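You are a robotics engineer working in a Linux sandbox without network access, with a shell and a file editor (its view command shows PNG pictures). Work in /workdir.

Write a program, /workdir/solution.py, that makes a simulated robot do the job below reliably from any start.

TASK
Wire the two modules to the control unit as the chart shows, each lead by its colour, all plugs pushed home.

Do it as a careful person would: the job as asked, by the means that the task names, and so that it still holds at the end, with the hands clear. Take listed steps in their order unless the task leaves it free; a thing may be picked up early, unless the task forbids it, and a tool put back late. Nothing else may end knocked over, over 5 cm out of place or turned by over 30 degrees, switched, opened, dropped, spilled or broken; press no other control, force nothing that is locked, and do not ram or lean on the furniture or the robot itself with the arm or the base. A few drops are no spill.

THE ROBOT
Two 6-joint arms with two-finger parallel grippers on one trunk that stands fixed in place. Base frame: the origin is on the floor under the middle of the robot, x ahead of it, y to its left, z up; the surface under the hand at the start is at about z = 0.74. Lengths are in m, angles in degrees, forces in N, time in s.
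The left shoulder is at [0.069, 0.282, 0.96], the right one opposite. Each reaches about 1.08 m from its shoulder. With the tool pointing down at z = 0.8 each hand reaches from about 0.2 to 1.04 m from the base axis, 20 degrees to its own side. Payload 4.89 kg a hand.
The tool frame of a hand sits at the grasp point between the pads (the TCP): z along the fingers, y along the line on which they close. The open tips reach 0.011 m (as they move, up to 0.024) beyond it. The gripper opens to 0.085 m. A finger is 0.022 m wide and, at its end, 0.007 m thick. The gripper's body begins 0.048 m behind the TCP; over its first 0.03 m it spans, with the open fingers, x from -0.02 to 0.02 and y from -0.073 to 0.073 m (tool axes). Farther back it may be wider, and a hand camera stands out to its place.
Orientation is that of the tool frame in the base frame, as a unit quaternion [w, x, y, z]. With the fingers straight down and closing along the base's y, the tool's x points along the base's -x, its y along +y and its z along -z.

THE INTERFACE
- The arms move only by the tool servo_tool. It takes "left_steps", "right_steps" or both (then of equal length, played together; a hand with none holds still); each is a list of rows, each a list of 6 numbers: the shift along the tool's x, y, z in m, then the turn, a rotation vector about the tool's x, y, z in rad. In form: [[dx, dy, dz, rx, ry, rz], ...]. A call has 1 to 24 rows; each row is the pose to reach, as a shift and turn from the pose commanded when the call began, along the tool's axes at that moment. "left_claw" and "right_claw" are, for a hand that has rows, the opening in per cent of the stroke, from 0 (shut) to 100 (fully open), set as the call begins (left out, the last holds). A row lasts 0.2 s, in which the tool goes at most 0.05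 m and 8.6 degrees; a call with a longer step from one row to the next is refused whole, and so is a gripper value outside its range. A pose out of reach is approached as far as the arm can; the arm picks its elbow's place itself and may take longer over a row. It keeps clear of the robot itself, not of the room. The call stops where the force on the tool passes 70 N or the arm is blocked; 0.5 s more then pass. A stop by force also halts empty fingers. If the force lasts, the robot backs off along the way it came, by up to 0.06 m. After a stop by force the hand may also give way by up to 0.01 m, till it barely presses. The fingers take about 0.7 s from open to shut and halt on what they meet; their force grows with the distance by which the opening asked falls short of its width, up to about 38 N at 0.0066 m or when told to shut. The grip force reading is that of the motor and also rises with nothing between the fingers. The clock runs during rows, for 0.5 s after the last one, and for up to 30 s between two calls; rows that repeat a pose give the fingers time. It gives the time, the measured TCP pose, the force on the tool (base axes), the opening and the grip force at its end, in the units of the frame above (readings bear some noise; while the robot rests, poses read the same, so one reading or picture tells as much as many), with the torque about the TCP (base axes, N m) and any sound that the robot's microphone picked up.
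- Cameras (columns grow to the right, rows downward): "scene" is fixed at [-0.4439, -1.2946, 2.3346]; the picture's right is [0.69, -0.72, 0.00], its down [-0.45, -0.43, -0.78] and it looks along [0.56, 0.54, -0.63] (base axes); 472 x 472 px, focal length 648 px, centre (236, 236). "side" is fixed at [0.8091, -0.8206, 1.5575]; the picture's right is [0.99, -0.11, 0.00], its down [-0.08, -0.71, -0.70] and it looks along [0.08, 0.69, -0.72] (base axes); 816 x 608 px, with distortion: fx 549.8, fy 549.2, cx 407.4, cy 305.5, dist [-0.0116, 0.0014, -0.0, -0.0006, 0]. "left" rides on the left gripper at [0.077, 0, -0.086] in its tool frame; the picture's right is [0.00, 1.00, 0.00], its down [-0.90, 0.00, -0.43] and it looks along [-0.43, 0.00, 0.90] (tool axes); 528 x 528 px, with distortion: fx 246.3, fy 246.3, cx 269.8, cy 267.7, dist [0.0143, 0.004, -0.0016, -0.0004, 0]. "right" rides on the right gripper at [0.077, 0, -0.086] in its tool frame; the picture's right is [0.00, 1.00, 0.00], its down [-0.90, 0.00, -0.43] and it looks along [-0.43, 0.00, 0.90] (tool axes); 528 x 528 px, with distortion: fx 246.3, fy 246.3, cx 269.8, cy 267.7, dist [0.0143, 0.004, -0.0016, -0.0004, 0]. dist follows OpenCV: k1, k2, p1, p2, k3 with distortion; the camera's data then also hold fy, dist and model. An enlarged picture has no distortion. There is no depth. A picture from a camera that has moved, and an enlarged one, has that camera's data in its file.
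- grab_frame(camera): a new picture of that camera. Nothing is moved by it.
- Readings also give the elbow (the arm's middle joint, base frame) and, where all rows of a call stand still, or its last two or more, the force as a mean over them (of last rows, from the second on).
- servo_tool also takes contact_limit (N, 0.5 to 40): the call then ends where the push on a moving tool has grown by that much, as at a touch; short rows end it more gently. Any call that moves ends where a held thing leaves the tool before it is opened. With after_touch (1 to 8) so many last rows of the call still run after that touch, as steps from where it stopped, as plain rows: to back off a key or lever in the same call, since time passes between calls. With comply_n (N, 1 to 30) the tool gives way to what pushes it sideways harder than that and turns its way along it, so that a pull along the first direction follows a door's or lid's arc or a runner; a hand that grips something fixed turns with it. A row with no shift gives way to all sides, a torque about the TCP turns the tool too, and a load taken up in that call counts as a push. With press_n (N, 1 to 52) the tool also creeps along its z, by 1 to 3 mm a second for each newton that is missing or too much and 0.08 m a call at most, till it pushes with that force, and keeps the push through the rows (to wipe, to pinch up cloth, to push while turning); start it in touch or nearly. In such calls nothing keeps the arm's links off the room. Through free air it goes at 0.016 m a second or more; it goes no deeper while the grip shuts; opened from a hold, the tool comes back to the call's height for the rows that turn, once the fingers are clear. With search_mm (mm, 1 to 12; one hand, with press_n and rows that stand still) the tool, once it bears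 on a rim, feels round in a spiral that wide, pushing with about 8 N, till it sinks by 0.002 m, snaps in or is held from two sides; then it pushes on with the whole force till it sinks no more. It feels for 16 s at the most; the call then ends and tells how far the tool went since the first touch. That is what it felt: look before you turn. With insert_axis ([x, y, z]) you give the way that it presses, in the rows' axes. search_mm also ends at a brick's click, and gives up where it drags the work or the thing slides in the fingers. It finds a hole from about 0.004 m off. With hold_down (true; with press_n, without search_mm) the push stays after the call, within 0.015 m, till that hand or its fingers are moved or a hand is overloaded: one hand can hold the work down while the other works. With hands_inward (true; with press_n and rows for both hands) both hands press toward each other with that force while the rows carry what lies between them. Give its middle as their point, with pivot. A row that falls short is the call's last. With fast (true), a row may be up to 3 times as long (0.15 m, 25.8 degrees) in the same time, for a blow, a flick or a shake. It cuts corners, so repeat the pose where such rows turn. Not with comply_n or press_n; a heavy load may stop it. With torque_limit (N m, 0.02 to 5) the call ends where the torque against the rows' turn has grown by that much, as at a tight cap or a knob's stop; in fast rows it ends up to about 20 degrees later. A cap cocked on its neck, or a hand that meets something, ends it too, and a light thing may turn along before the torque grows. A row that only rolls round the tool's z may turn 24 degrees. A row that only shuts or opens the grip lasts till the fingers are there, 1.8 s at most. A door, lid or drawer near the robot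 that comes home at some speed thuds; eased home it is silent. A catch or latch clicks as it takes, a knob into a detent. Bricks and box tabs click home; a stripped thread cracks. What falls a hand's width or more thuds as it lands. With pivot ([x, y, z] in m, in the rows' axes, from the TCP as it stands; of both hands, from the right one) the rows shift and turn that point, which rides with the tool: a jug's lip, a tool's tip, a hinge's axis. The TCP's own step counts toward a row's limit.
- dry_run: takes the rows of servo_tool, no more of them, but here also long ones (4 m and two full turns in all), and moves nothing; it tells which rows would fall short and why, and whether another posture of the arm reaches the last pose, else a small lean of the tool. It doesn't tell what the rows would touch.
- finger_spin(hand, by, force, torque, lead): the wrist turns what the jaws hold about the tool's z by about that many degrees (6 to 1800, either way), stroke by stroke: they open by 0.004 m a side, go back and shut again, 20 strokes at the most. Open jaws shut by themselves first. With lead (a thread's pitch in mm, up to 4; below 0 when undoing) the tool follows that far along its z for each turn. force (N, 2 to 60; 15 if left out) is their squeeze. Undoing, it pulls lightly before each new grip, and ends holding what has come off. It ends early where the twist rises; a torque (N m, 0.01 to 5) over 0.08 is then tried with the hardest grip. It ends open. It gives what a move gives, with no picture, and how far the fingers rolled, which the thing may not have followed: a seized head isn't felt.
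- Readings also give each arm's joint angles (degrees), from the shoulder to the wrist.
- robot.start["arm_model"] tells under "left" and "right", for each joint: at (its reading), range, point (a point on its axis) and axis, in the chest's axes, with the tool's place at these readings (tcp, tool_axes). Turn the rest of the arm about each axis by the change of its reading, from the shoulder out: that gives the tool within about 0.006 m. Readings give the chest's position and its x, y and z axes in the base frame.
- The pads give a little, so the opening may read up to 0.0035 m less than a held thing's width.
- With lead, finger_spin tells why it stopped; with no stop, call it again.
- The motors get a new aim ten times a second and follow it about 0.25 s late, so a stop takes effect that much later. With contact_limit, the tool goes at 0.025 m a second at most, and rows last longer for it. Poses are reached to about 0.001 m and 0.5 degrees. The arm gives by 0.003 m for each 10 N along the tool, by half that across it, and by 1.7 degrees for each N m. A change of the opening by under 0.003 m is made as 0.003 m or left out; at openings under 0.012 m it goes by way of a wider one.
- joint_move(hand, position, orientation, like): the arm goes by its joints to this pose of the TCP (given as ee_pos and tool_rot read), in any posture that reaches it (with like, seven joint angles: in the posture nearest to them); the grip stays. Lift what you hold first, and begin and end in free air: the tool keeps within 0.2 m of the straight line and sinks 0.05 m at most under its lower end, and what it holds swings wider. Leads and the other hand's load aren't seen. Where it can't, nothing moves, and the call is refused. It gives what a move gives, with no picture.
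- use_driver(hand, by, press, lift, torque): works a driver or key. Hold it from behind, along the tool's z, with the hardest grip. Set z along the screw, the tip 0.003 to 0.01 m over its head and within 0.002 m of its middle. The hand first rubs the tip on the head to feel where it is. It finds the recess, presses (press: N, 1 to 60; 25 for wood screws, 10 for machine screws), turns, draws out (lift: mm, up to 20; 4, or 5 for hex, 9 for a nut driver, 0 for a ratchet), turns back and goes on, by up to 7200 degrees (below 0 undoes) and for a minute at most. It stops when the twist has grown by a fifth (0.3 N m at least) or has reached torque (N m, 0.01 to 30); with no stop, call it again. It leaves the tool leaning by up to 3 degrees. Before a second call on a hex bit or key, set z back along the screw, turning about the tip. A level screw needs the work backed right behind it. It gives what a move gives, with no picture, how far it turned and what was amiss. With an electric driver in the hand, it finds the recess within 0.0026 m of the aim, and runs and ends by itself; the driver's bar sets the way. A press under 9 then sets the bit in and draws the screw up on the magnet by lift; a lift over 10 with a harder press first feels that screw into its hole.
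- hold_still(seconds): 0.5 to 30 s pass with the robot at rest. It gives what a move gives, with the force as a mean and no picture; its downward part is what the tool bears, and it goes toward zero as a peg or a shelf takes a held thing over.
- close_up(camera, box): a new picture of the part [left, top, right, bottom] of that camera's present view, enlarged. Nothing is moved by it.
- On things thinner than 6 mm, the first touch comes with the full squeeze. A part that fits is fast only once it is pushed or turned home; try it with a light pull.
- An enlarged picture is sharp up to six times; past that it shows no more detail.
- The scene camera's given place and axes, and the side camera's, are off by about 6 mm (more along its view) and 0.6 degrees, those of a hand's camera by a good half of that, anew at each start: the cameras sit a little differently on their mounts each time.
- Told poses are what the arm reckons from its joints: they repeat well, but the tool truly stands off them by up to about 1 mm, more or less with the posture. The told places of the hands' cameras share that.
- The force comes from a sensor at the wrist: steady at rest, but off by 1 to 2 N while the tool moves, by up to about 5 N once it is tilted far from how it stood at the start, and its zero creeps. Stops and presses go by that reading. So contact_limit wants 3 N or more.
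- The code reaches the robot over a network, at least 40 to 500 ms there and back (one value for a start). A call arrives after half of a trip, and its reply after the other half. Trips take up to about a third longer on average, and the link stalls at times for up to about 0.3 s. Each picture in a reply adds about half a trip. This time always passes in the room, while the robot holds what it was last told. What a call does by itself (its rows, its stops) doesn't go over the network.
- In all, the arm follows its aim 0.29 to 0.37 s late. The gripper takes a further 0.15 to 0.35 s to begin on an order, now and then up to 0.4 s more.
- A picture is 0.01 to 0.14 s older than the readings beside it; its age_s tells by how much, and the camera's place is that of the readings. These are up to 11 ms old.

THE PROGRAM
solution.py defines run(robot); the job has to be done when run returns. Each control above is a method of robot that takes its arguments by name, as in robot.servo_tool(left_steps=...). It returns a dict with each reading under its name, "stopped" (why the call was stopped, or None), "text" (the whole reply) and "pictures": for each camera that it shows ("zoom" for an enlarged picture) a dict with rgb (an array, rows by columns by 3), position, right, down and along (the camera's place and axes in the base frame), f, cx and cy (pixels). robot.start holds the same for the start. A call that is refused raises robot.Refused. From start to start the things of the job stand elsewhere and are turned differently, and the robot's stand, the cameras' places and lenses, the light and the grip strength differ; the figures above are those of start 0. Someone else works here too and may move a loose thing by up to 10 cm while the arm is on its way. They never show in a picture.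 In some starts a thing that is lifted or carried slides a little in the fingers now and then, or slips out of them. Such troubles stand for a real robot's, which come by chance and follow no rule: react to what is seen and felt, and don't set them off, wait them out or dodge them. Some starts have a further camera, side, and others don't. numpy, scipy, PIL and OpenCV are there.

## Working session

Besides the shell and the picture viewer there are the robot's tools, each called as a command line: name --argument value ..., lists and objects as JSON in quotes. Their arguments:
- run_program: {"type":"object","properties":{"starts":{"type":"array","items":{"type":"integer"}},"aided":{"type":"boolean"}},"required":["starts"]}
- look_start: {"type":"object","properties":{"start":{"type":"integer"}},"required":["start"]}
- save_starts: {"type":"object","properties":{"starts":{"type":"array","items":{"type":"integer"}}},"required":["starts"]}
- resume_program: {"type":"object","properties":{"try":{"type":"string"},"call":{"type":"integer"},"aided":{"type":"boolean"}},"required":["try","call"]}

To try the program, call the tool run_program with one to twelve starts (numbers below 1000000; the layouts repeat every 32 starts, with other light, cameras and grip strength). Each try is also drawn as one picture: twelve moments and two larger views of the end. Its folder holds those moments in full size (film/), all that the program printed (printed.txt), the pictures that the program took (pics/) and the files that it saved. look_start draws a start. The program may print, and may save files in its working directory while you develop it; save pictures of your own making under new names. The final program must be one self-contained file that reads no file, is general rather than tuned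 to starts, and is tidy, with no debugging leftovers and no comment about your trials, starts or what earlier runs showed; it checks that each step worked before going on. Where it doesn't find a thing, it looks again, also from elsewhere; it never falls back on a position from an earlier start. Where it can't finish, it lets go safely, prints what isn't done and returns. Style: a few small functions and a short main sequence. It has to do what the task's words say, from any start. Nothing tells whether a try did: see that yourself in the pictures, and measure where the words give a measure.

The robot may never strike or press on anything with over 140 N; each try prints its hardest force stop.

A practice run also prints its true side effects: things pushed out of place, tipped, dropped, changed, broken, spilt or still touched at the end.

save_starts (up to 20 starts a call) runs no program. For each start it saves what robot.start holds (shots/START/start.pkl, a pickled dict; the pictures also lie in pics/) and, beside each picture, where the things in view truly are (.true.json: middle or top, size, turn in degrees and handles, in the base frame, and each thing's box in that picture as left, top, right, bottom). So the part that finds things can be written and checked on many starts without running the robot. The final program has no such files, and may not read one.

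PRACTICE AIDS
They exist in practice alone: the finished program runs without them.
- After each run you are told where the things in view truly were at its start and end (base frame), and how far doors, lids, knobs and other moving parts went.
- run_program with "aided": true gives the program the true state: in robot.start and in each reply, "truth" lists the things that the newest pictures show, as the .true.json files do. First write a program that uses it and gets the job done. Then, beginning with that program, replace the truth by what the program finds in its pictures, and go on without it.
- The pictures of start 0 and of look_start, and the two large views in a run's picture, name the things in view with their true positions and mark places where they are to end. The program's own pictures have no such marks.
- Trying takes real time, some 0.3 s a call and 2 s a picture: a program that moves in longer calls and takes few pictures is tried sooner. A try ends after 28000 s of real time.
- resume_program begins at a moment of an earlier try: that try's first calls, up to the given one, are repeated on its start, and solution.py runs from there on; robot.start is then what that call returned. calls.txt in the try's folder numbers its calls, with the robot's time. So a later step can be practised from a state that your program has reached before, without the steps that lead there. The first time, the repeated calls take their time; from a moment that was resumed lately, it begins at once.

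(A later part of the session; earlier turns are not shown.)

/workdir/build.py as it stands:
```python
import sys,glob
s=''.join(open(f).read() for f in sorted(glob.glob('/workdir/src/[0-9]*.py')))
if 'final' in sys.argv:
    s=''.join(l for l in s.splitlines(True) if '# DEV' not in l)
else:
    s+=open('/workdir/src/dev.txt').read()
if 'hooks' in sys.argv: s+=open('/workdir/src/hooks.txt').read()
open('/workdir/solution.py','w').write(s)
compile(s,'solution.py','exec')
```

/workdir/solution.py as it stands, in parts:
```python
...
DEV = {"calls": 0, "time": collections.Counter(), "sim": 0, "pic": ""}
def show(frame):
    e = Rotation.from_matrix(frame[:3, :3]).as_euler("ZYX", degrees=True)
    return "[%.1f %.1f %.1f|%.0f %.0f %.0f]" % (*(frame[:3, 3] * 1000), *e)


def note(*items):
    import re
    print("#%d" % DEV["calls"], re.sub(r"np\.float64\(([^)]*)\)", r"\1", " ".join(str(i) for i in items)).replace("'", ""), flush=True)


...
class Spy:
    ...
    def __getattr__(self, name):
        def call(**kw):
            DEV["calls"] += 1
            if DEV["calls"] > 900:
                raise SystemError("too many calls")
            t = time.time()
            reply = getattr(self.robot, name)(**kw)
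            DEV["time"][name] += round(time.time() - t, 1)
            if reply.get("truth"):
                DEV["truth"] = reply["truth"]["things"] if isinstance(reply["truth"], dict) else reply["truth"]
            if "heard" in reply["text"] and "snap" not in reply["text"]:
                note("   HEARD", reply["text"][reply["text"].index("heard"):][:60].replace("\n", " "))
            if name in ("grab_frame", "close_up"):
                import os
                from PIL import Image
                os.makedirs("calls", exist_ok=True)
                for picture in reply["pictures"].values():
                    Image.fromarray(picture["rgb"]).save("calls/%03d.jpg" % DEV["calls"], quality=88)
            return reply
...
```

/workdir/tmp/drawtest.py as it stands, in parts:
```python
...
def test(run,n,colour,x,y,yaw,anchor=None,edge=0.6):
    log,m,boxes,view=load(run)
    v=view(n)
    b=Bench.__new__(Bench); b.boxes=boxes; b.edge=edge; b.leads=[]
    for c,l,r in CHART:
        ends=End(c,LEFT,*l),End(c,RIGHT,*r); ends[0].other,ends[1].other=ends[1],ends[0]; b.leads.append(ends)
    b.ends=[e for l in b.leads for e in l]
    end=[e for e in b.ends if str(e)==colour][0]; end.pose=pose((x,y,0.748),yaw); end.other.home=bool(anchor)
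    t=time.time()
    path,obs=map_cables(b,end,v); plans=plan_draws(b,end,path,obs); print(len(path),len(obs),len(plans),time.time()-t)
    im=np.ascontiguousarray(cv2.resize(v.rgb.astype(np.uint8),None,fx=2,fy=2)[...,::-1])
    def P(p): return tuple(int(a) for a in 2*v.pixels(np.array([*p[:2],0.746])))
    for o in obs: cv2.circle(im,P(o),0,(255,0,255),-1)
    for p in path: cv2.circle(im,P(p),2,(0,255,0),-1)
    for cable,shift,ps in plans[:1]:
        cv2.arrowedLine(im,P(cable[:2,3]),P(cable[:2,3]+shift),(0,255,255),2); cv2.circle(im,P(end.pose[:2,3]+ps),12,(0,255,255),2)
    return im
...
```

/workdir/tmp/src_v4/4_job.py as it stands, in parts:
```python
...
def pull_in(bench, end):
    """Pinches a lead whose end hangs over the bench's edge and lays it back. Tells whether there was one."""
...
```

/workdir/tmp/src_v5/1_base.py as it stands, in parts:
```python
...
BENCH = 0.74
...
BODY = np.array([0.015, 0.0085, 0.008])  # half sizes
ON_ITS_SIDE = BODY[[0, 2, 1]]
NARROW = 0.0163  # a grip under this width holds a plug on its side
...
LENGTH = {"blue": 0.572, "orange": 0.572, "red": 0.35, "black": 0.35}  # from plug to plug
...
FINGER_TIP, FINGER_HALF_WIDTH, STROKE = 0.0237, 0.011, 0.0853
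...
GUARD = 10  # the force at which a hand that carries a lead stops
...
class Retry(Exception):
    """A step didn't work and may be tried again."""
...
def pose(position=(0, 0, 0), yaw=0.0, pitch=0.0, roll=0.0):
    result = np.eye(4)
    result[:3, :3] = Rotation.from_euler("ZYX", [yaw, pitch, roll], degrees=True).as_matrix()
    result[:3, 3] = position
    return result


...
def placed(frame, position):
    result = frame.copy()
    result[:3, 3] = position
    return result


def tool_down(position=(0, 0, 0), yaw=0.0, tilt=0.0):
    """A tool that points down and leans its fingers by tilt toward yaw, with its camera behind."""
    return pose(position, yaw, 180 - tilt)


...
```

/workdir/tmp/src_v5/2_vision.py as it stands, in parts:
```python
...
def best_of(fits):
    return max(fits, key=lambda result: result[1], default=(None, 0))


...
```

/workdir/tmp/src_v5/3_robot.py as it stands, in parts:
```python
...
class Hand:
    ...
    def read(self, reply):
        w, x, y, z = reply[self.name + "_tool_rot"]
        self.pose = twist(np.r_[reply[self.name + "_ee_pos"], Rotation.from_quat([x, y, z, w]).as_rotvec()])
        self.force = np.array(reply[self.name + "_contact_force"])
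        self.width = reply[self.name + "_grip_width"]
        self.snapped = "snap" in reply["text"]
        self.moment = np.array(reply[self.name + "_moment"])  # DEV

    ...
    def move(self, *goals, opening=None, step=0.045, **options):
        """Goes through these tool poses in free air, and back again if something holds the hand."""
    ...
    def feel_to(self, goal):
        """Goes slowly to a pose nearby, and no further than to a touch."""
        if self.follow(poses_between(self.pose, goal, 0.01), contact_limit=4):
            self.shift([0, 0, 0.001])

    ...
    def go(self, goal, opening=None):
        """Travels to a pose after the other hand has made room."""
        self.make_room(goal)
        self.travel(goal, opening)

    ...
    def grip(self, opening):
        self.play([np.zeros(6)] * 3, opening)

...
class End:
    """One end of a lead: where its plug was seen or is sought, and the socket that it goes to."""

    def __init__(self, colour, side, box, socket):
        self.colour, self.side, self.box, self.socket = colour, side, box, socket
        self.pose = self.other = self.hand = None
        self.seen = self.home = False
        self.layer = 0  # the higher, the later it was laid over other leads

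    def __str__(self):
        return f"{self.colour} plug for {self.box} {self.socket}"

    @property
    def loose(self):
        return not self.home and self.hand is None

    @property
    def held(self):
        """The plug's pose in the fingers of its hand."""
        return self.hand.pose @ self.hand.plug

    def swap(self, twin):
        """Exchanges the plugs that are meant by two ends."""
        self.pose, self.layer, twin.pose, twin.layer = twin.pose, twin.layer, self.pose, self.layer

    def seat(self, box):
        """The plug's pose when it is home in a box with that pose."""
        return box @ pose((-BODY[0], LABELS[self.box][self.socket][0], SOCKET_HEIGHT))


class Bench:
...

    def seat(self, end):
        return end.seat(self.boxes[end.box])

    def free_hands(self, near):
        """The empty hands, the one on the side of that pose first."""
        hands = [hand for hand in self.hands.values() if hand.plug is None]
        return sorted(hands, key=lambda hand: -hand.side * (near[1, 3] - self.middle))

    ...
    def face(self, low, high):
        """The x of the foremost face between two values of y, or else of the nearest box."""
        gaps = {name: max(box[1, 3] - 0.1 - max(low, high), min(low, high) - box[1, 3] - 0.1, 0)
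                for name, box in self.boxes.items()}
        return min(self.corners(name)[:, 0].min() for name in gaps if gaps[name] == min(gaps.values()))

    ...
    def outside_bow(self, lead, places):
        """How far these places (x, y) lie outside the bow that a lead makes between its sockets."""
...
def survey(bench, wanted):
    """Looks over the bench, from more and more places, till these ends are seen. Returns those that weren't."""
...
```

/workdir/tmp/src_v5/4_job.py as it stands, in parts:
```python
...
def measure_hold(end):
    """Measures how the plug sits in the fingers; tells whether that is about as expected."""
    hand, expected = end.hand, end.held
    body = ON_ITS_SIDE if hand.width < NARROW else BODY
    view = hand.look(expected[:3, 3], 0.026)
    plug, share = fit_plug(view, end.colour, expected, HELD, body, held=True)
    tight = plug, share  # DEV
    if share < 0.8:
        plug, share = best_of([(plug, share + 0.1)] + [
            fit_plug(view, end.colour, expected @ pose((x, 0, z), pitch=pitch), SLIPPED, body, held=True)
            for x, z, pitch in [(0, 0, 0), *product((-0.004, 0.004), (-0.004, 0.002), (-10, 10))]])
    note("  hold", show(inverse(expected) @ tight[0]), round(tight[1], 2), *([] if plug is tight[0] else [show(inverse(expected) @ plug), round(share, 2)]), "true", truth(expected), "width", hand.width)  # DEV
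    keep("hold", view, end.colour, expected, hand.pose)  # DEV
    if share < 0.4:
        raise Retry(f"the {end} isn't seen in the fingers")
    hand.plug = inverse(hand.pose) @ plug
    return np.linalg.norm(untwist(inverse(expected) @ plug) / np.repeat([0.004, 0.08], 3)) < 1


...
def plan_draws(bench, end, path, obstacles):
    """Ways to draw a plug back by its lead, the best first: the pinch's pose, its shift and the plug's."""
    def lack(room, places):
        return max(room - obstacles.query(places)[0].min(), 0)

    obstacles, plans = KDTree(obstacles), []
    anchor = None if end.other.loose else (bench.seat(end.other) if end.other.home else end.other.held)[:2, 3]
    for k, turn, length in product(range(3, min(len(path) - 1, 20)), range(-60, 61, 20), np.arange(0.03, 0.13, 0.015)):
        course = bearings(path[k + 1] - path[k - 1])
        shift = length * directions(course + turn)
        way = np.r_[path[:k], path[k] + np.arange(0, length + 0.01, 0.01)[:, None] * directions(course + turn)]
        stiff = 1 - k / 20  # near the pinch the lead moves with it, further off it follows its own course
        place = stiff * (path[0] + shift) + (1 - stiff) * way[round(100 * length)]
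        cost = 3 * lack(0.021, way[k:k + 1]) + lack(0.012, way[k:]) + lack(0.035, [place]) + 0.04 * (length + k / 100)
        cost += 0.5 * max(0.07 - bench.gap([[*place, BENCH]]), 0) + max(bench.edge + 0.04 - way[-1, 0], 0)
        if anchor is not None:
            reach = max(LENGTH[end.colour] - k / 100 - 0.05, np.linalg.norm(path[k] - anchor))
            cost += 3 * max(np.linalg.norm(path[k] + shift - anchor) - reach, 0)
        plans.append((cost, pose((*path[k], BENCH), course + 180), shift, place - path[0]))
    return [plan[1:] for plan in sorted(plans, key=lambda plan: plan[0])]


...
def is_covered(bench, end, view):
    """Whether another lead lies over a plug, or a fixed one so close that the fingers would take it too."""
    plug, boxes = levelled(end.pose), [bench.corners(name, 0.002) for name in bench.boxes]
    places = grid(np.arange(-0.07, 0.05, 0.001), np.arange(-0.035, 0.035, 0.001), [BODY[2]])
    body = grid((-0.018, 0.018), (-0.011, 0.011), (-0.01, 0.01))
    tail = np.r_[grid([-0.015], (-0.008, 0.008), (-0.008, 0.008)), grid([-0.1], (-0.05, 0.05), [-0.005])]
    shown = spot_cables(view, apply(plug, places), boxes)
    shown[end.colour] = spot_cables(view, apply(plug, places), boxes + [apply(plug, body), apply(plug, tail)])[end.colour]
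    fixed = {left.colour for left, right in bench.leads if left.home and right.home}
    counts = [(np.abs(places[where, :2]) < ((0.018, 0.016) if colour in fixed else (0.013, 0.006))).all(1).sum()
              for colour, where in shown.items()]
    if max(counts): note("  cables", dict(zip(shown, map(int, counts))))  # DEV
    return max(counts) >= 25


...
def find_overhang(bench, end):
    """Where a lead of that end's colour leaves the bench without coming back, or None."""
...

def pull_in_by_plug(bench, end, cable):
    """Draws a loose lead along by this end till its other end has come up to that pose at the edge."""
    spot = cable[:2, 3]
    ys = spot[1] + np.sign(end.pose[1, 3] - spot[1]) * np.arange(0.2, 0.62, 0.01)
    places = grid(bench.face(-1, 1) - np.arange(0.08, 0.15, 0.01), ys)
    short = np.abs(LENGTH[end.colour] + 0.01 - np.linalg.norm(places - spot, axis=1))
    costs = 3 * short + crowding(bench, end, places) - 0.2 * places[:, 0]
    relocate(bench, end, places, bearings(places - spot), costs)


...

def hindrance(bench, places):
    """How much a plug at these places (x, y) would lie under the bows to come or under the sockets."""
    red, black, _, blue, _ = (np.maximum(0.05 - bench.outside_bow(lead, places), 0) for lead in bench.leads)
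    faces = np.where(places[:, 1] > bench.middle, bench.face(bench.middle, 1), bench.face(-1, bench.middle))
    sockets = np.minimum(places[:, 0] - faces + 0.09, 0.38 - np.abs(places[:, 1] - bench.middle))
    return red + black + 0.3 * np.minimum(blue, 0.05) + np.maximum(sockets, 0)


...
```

```bash
cd /workdir; python3 - <<'E'
import re
p='src/4_job.py'; s=open(p).read()
a=s.index('def pull_in_by_plug'); b=s.index('def hindrance')
s=s[:a]+'''def pull_in(bench, end, cable):
    """Pinches a lead where it hangs below that pose at the edge, as low as it can, and lays its end on the bench."""
    hand, y = bench.free_hands(cable)[0], cable[1, 3] + 0.025 * cable[1, 0]
    x, inward = bench.face(y - 0.1, y + 0.1) - 0.11, np.sign(end.other.pose[1, 3] - y)
    for depth in (0.14, 0.08, 0.03):
        tool = tool_down((bench.edge - 0.027, y, BENCH - depth), 0, 45)
        before = pose((-0.05, 0, 0)) @ tool
        hand.go(before, STROKE)
        hand.feel_to(tool)
        hand.grip(0)
        note("  pull_in", end, show(cable), depth, hand.width, show(hand.pose))  # DEV
        if hand.width > 0.002:
            break
        hand.move(before, opening=STROKE)
    try:
        hand.move(*[placed(tool, stop) for stop in
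                    ((bench.edge - 0.04, y, BENCH - depth), (bench.edge - 0.04, y, BENCH + 0.06),
                     (x, y, BENCH + 0.07 + depth), (x, y + inward * depth, BENCH + 0.06))], contact_limit=GUARD)
    finally:
        hand.grip(STROKE / 2)
    end.pose, end.seen = pose((x, y, BENCH)), False


def find(bench, ends):
    """Makes sure of where these ends lie, and brings back any that hang over the edge."""
    for _ in range(3):
        missing = survey(bench, ends)
        if not missing:
            return
        cable = find_overhang(bench, missing[0])
        if cable is None:
            break
        pull_in(bench, missing[0], cable)
    raise Retry(f"the {missing[0]} isn't seen")


'''+s[b:]
s=s.replace('''    fixed = {left.colour for left, right in bench.leads if left.home and right.home}
''','''    fixed = {left.colour for left, _ in bench.wired}
''')
s=s.replace('''        if anchor is not None:
            reach = max(LENGTH[end.colour] - k / 100''','''        cost += sum(0.5 * np.clip(0.03 - bench.outside_bow(lead, place[None])[0], 0, 0.06) for lead in bench.wired)
        if anchor is not None:
            reach = max(LENGTH[end.colour] - k / 100''')
s=s.replace('''    body = ON_ITS_SIDE if hand.width < NARROW else BODY
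''','''    body, trust = (ON_ITS_SIDE, 0.02) if hand.width < NARROW else (BODY, 0.1)  # in a hold that hasn't slipped
''').replace("best_of([(plug, share + 0.1)] + [","best_of([(plug, share + trust)] + [")
open(p,'w').write(s)
p='src/3_robot.py'; s=open(p).read()
s=s.replace('''    def seat(self, end):
        return end.seat(self.boxes[end.box])
''','''    @property
    def wired(self):
        return [lead for lead in self.leads if all(end.home for end in lead)]

    def seat(self, end):
        return end.seat(self.boxes[end.box])
''')
open(p,'w').write(s)
E
python3 build.py hooks; python3 - <<'E'
import numpy as np
from scipy.spatial import KDTree
print(KDTree(np.empty((0,2))).query(np.zeros((2,3,2)))[0])
E
sed -i 's/end.other.home=bool(anchor)/end.other.home=bool(anchor)\n    if "orange" in colour:\n        for e in b.ends: e.home=e is not end/' tmp/drawtest.py
python3 tmp/drawtest.py "('runs/014_start73',343,'orange plug for B +',0.7969,-0.1715,-51,True)"  "('runs/014_start73',364,'orange plug for B +',0.7621,-0.1757,-51,True)"; python3 tmp/brief.py runs/014_start75/log.txt | grep -v "box \|is_home\|hold " | head -70 | cut -c1-170
```

```text
[[inf inf inf]
 [inf inf inf]]
30 15673 833 0.4886035919189453
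30 20236 833 0.48297691345214844
===== runs/014_start75/log.txt
#0 == find_boxes 0
#22 == clear_front 0
#27 pairing 0.168 0.005
#27 == choose_outer_plug red unit + 0
#29 == connect red unit + 0
#31 make_ready red unit + [945.9 426.7 748.0|171 0 0] turn 189
#37   gripped left 0.0168 off [0.1 0.6 0.5|0 0 0] [0.1 0.2 0.4] yaw 180 tilt 15 tips 0.9
#37   lay red unit + [769.8 420.1 748.0|-80 0 0] cost 0.0
#50   gripped left 0.0168 off [0.0 -0.1 0.2|-0 -0 0] [-1.1 -0.5  0.2] yaw 0 tilt 15 tips 1.2
      push 6.7:8,2,2(6,-6) 5.5:13,2,2(4,-1) 3.7:20,4,2(-11,-3) 2.7:25,3,3(-8,-3) -1.3:21,1,3!
#67 == connect red A + 0
#72   examine red A + [806.3 150.2 748.2|25 -0 -0] [0.28] [803.1 150.7 751.1|25 0 -25] 0.95 <-0.4 -0.4 -0.3 tilt 90>
#74   examine red A + [807.5 150.7 748.0|26 0 -5] [0.27] [802.9 150.5 751.7|25 0 -25] 0.92 <-0.1 -0.1 -0.9 tilt 90>
#76   gripped left 0.0175 off [-0.0 0.1 0.2|-0 0 0] [-0.3  0.5  1.3] yaw 0 tilt 15 tips 6.7
      push 5.1:3,2,-1(4,-1) 3.9:8,1,1(3,2) 3.3:15,1,3(-5,1) 2.6:22,2,2(-14,-0) 2.1:29,2,3(-16,-3) -0.8:30,0,2(-18,-3) -1.6:36,-1,1(-28,-4) -3.9:36,-1,2(-31,-4) -7.3:34,-6
#101   gripped left 0.0172 off [-0.2 -0.2 0.7|0 0 0] [-1.2  0.2 -0.1] yaw 0 tilt 15 tips 36.4
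      push 1.7:7,1,1(1,-2) 0.4:10,-0,2!
#108 == choose_outer_plug black unit - 0
#110 == connect black unit - 0
#111 make_ready black unit - [914.7 -452.4 748.0|-175 0 0] turn 185
#117   gripped right 0.0168 off [-0.8 0.7 0.3|-0 0 -1] [-0.1 -0.4  0.6] yaw 180 tilt 15 tips 1.3
#117   lay black unit - [756.2 -420.5 748.0|80 0 0] cost 0.0
#130   gripped right 0.0168 off [-0.3 0.1 0.2|-0 0 -0] [-0.4  0.9  1.3] yaw 0 tilt 15 tips 1.4
      push 6.7:10,-1,3(-9,0) 5.4:16,-2,3(-12,3) 4.3:22,-3,5(-9,4) -0.1:17,-0,3!
#146 == connect black B - 0
#153 make_ready black B - [688.0 -269.8 748.0|85 0 0] turn 275
#160   gripped right 0.0168 off [-0.1 0.3 -0.6|-0 0 -0] [-0.1  0.9  1.5] yaw 180 tilt 15 tips 7.5
#160   lay black B - [716.2 -289.8 748.0|-45 0 0] cost 0.064
#161    STOP right stopped in row 11 (right hand): the force on the tool change [0.8 1.6 0.6]
#161    CAUGHT right [0.8 1.6 0.6] 11 12
the right hand was caught on its way
#166 == connect black B - 1
#175   gripped right 0.0168 off [-0.4 0.6 -0.5|0 -0 -0] [ 0.4 -0.5  0.1] yaw 0 tilt 15 tips 2.0
      push 6.5:9,-1,1(-7,5) 5.3:15,-0,4(-4,5) 4.3:19,-1,3(1,1) 0.0:17,1,3!
#190 == connect orange A - 0
#198   gripped left 0.0168 off [0.3 0.1 -0.4|-0 -0 -0] [ 1.1 -0.5  0.1] yaw 0 tilt 15 tips 1.8
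      push 6.3:7,0,4(-2,6) 4.4:12,-0,2(-3,8) 1.1:10,-0,2!
#213 == take_first_blue_lead blue A OUT 0
#218   blue order blue A OUT blue B IN False [0, 0, 0, 0] [0.008, 0.056, 0.014, 0.014]
#232   gripped left 0.0168 off [0.4 0.3 0.3|0 -0 0] [ 0.  -0.4 -0.4] yaw 0 tilt 15 tips 1.0
#240   gripped right 0.0168 off [0.3 0.7 0.4|0 -0 -0] [0.7 0.  0.4] yaw 0 tilt 15 tips 1.0
#243    STOP left stopped in row 6 (left hand): the force on the tool changed  [ 0.6 -2.8 -1.5]
#243   taut True slack 0.0021 went 0.0091 [ 0.6 -2.8 -1.5] [ 0.4  2.2 -0.9]
#244 == give_slack blue A OUT 0
#245 == connect blue B IN 0
      push 6.2:6,0,3(-11,-1) 5.0:12,0,5(-6,-6) 2.5:12,-0,2(-14,-0) -0.2:14,-0,3!
#262 == connect blue A OUT 0
      push 6.2:6,1,3(-7,3) 4.5:11,-0,2(3,5) 1.0:10,-0,2(-4,4) -0.4:14,-0,3!
#280 == take_both_ends blue A IN 0
#286 make_ready blue A IN [812.7 268.0 748.0|90 0 0] turn 90
#291    STOP left stopped in row 4 (left hand): the force on the tool changed  [-1.6 -0.2  2.7]
#293   gripped left 0.0 off [-4.9 0.5 -18.9|0 -0 -0] [-0.6 -0.3  0.4] yaw -90 tilt 15 tips 29.6
the fingers didn't close squarely on the blue A IN
the blue A IN slipped out
#295 == take_both_ends blue A IN 1
#302 make_ready blue A IN [812.6 268.2 748.0|91 0 0] turn 91
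#307    STOP left stopped in row 4 (left hand): the force on the tool changed  [-1.4  0.1  3.6]
#309   gripped left 0.0 off [-5.3 0.1 -19.5|-0 -0 -0] [-0.1  0.   0.3] yaw -90 tilt 15 tips 30.3
the fingers didn't close squarely on the blue A IN
the blue A IN slipped out
#311 == connect blue unit LINK 0
#313 make_ready blue unit LINK [810.4 -302.0 748.0|-90 0 0] turn 90
#318    STOP right stopped in row 2 (right hand): the force on the tool changed [ 0.  -1.5  0.7]
#320   gripped right 0.0 off [-18.0 -0.1 -29.8|-0 0 -0] [-0.9 -1.7  0.3] yaw 90 tilt 30 tips 42.2
the fingers didn't close squarely on the blue unit LINK
the blue unit LINK slipped out
#322 == connect blue unit LINK 1
#324 make_ready blue unit LINK [810.0 -301.5 748.0|-89 0 0] turn 89
#329    STOP right stopped in row 2 (right hand): the force on the tool changed [-0.3 -1.6  0.4]
```

View /workdir/tmp/m.png

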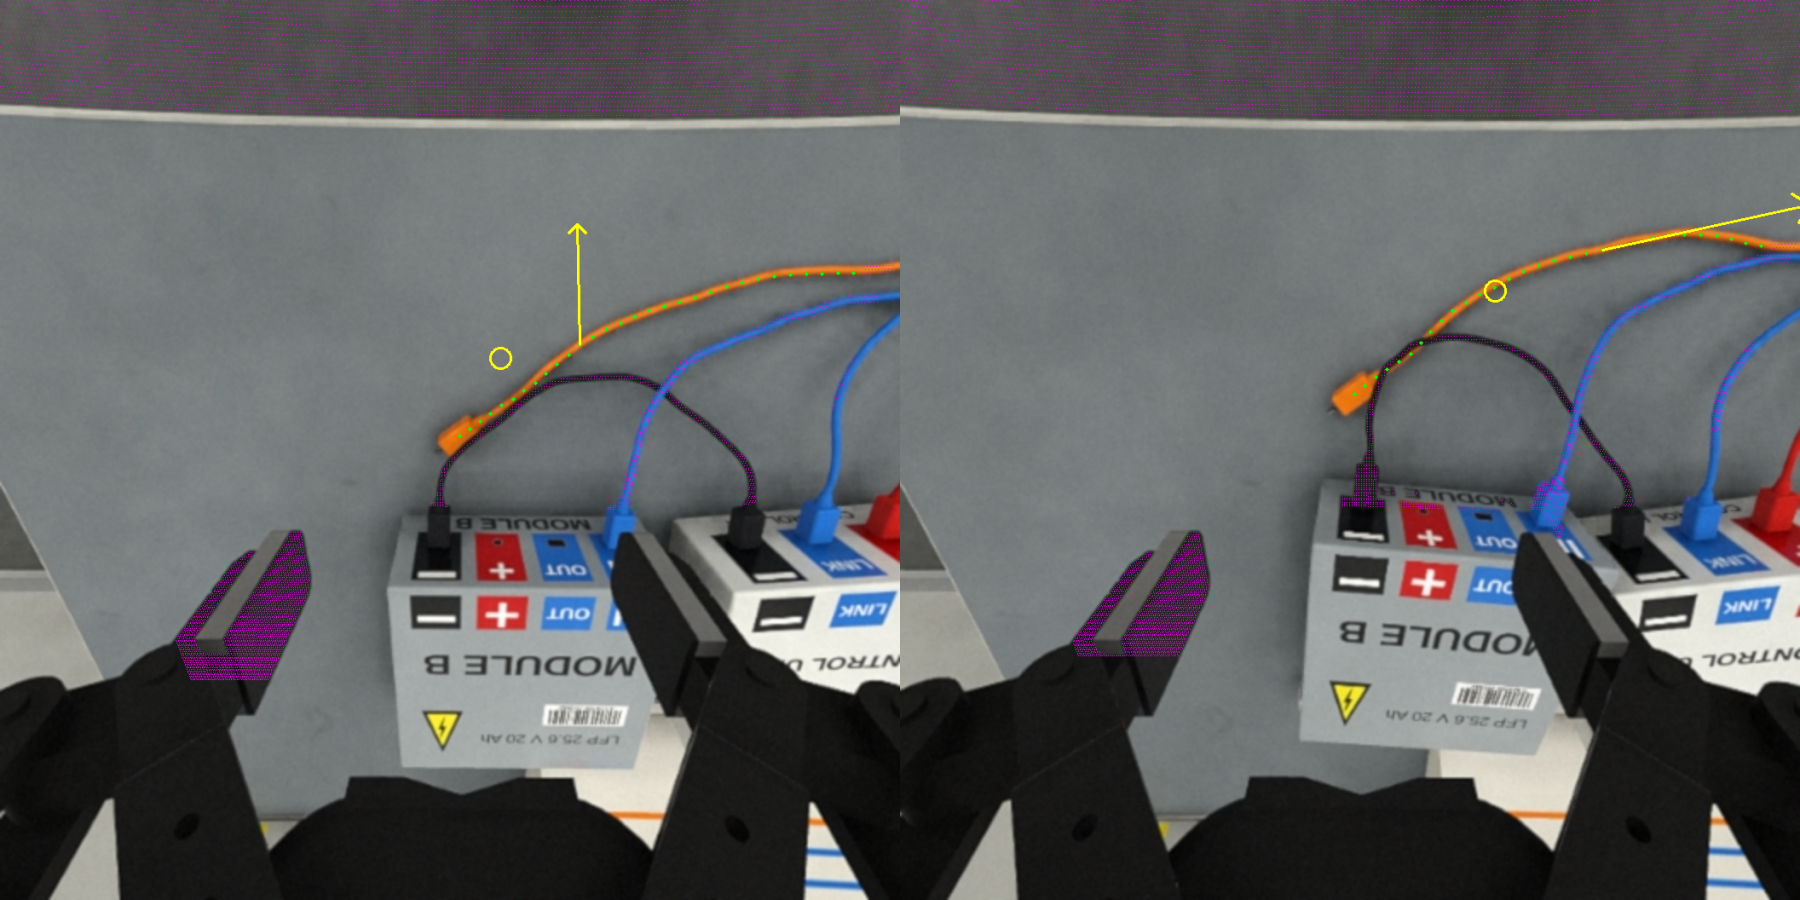

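```bash
cd /workdir; sed -i 's/DEV\["calls"\] > 900/DEV["calls"] > 700/' src/dev.txt; python3 build.py hooks
```

```text
(no output)
```

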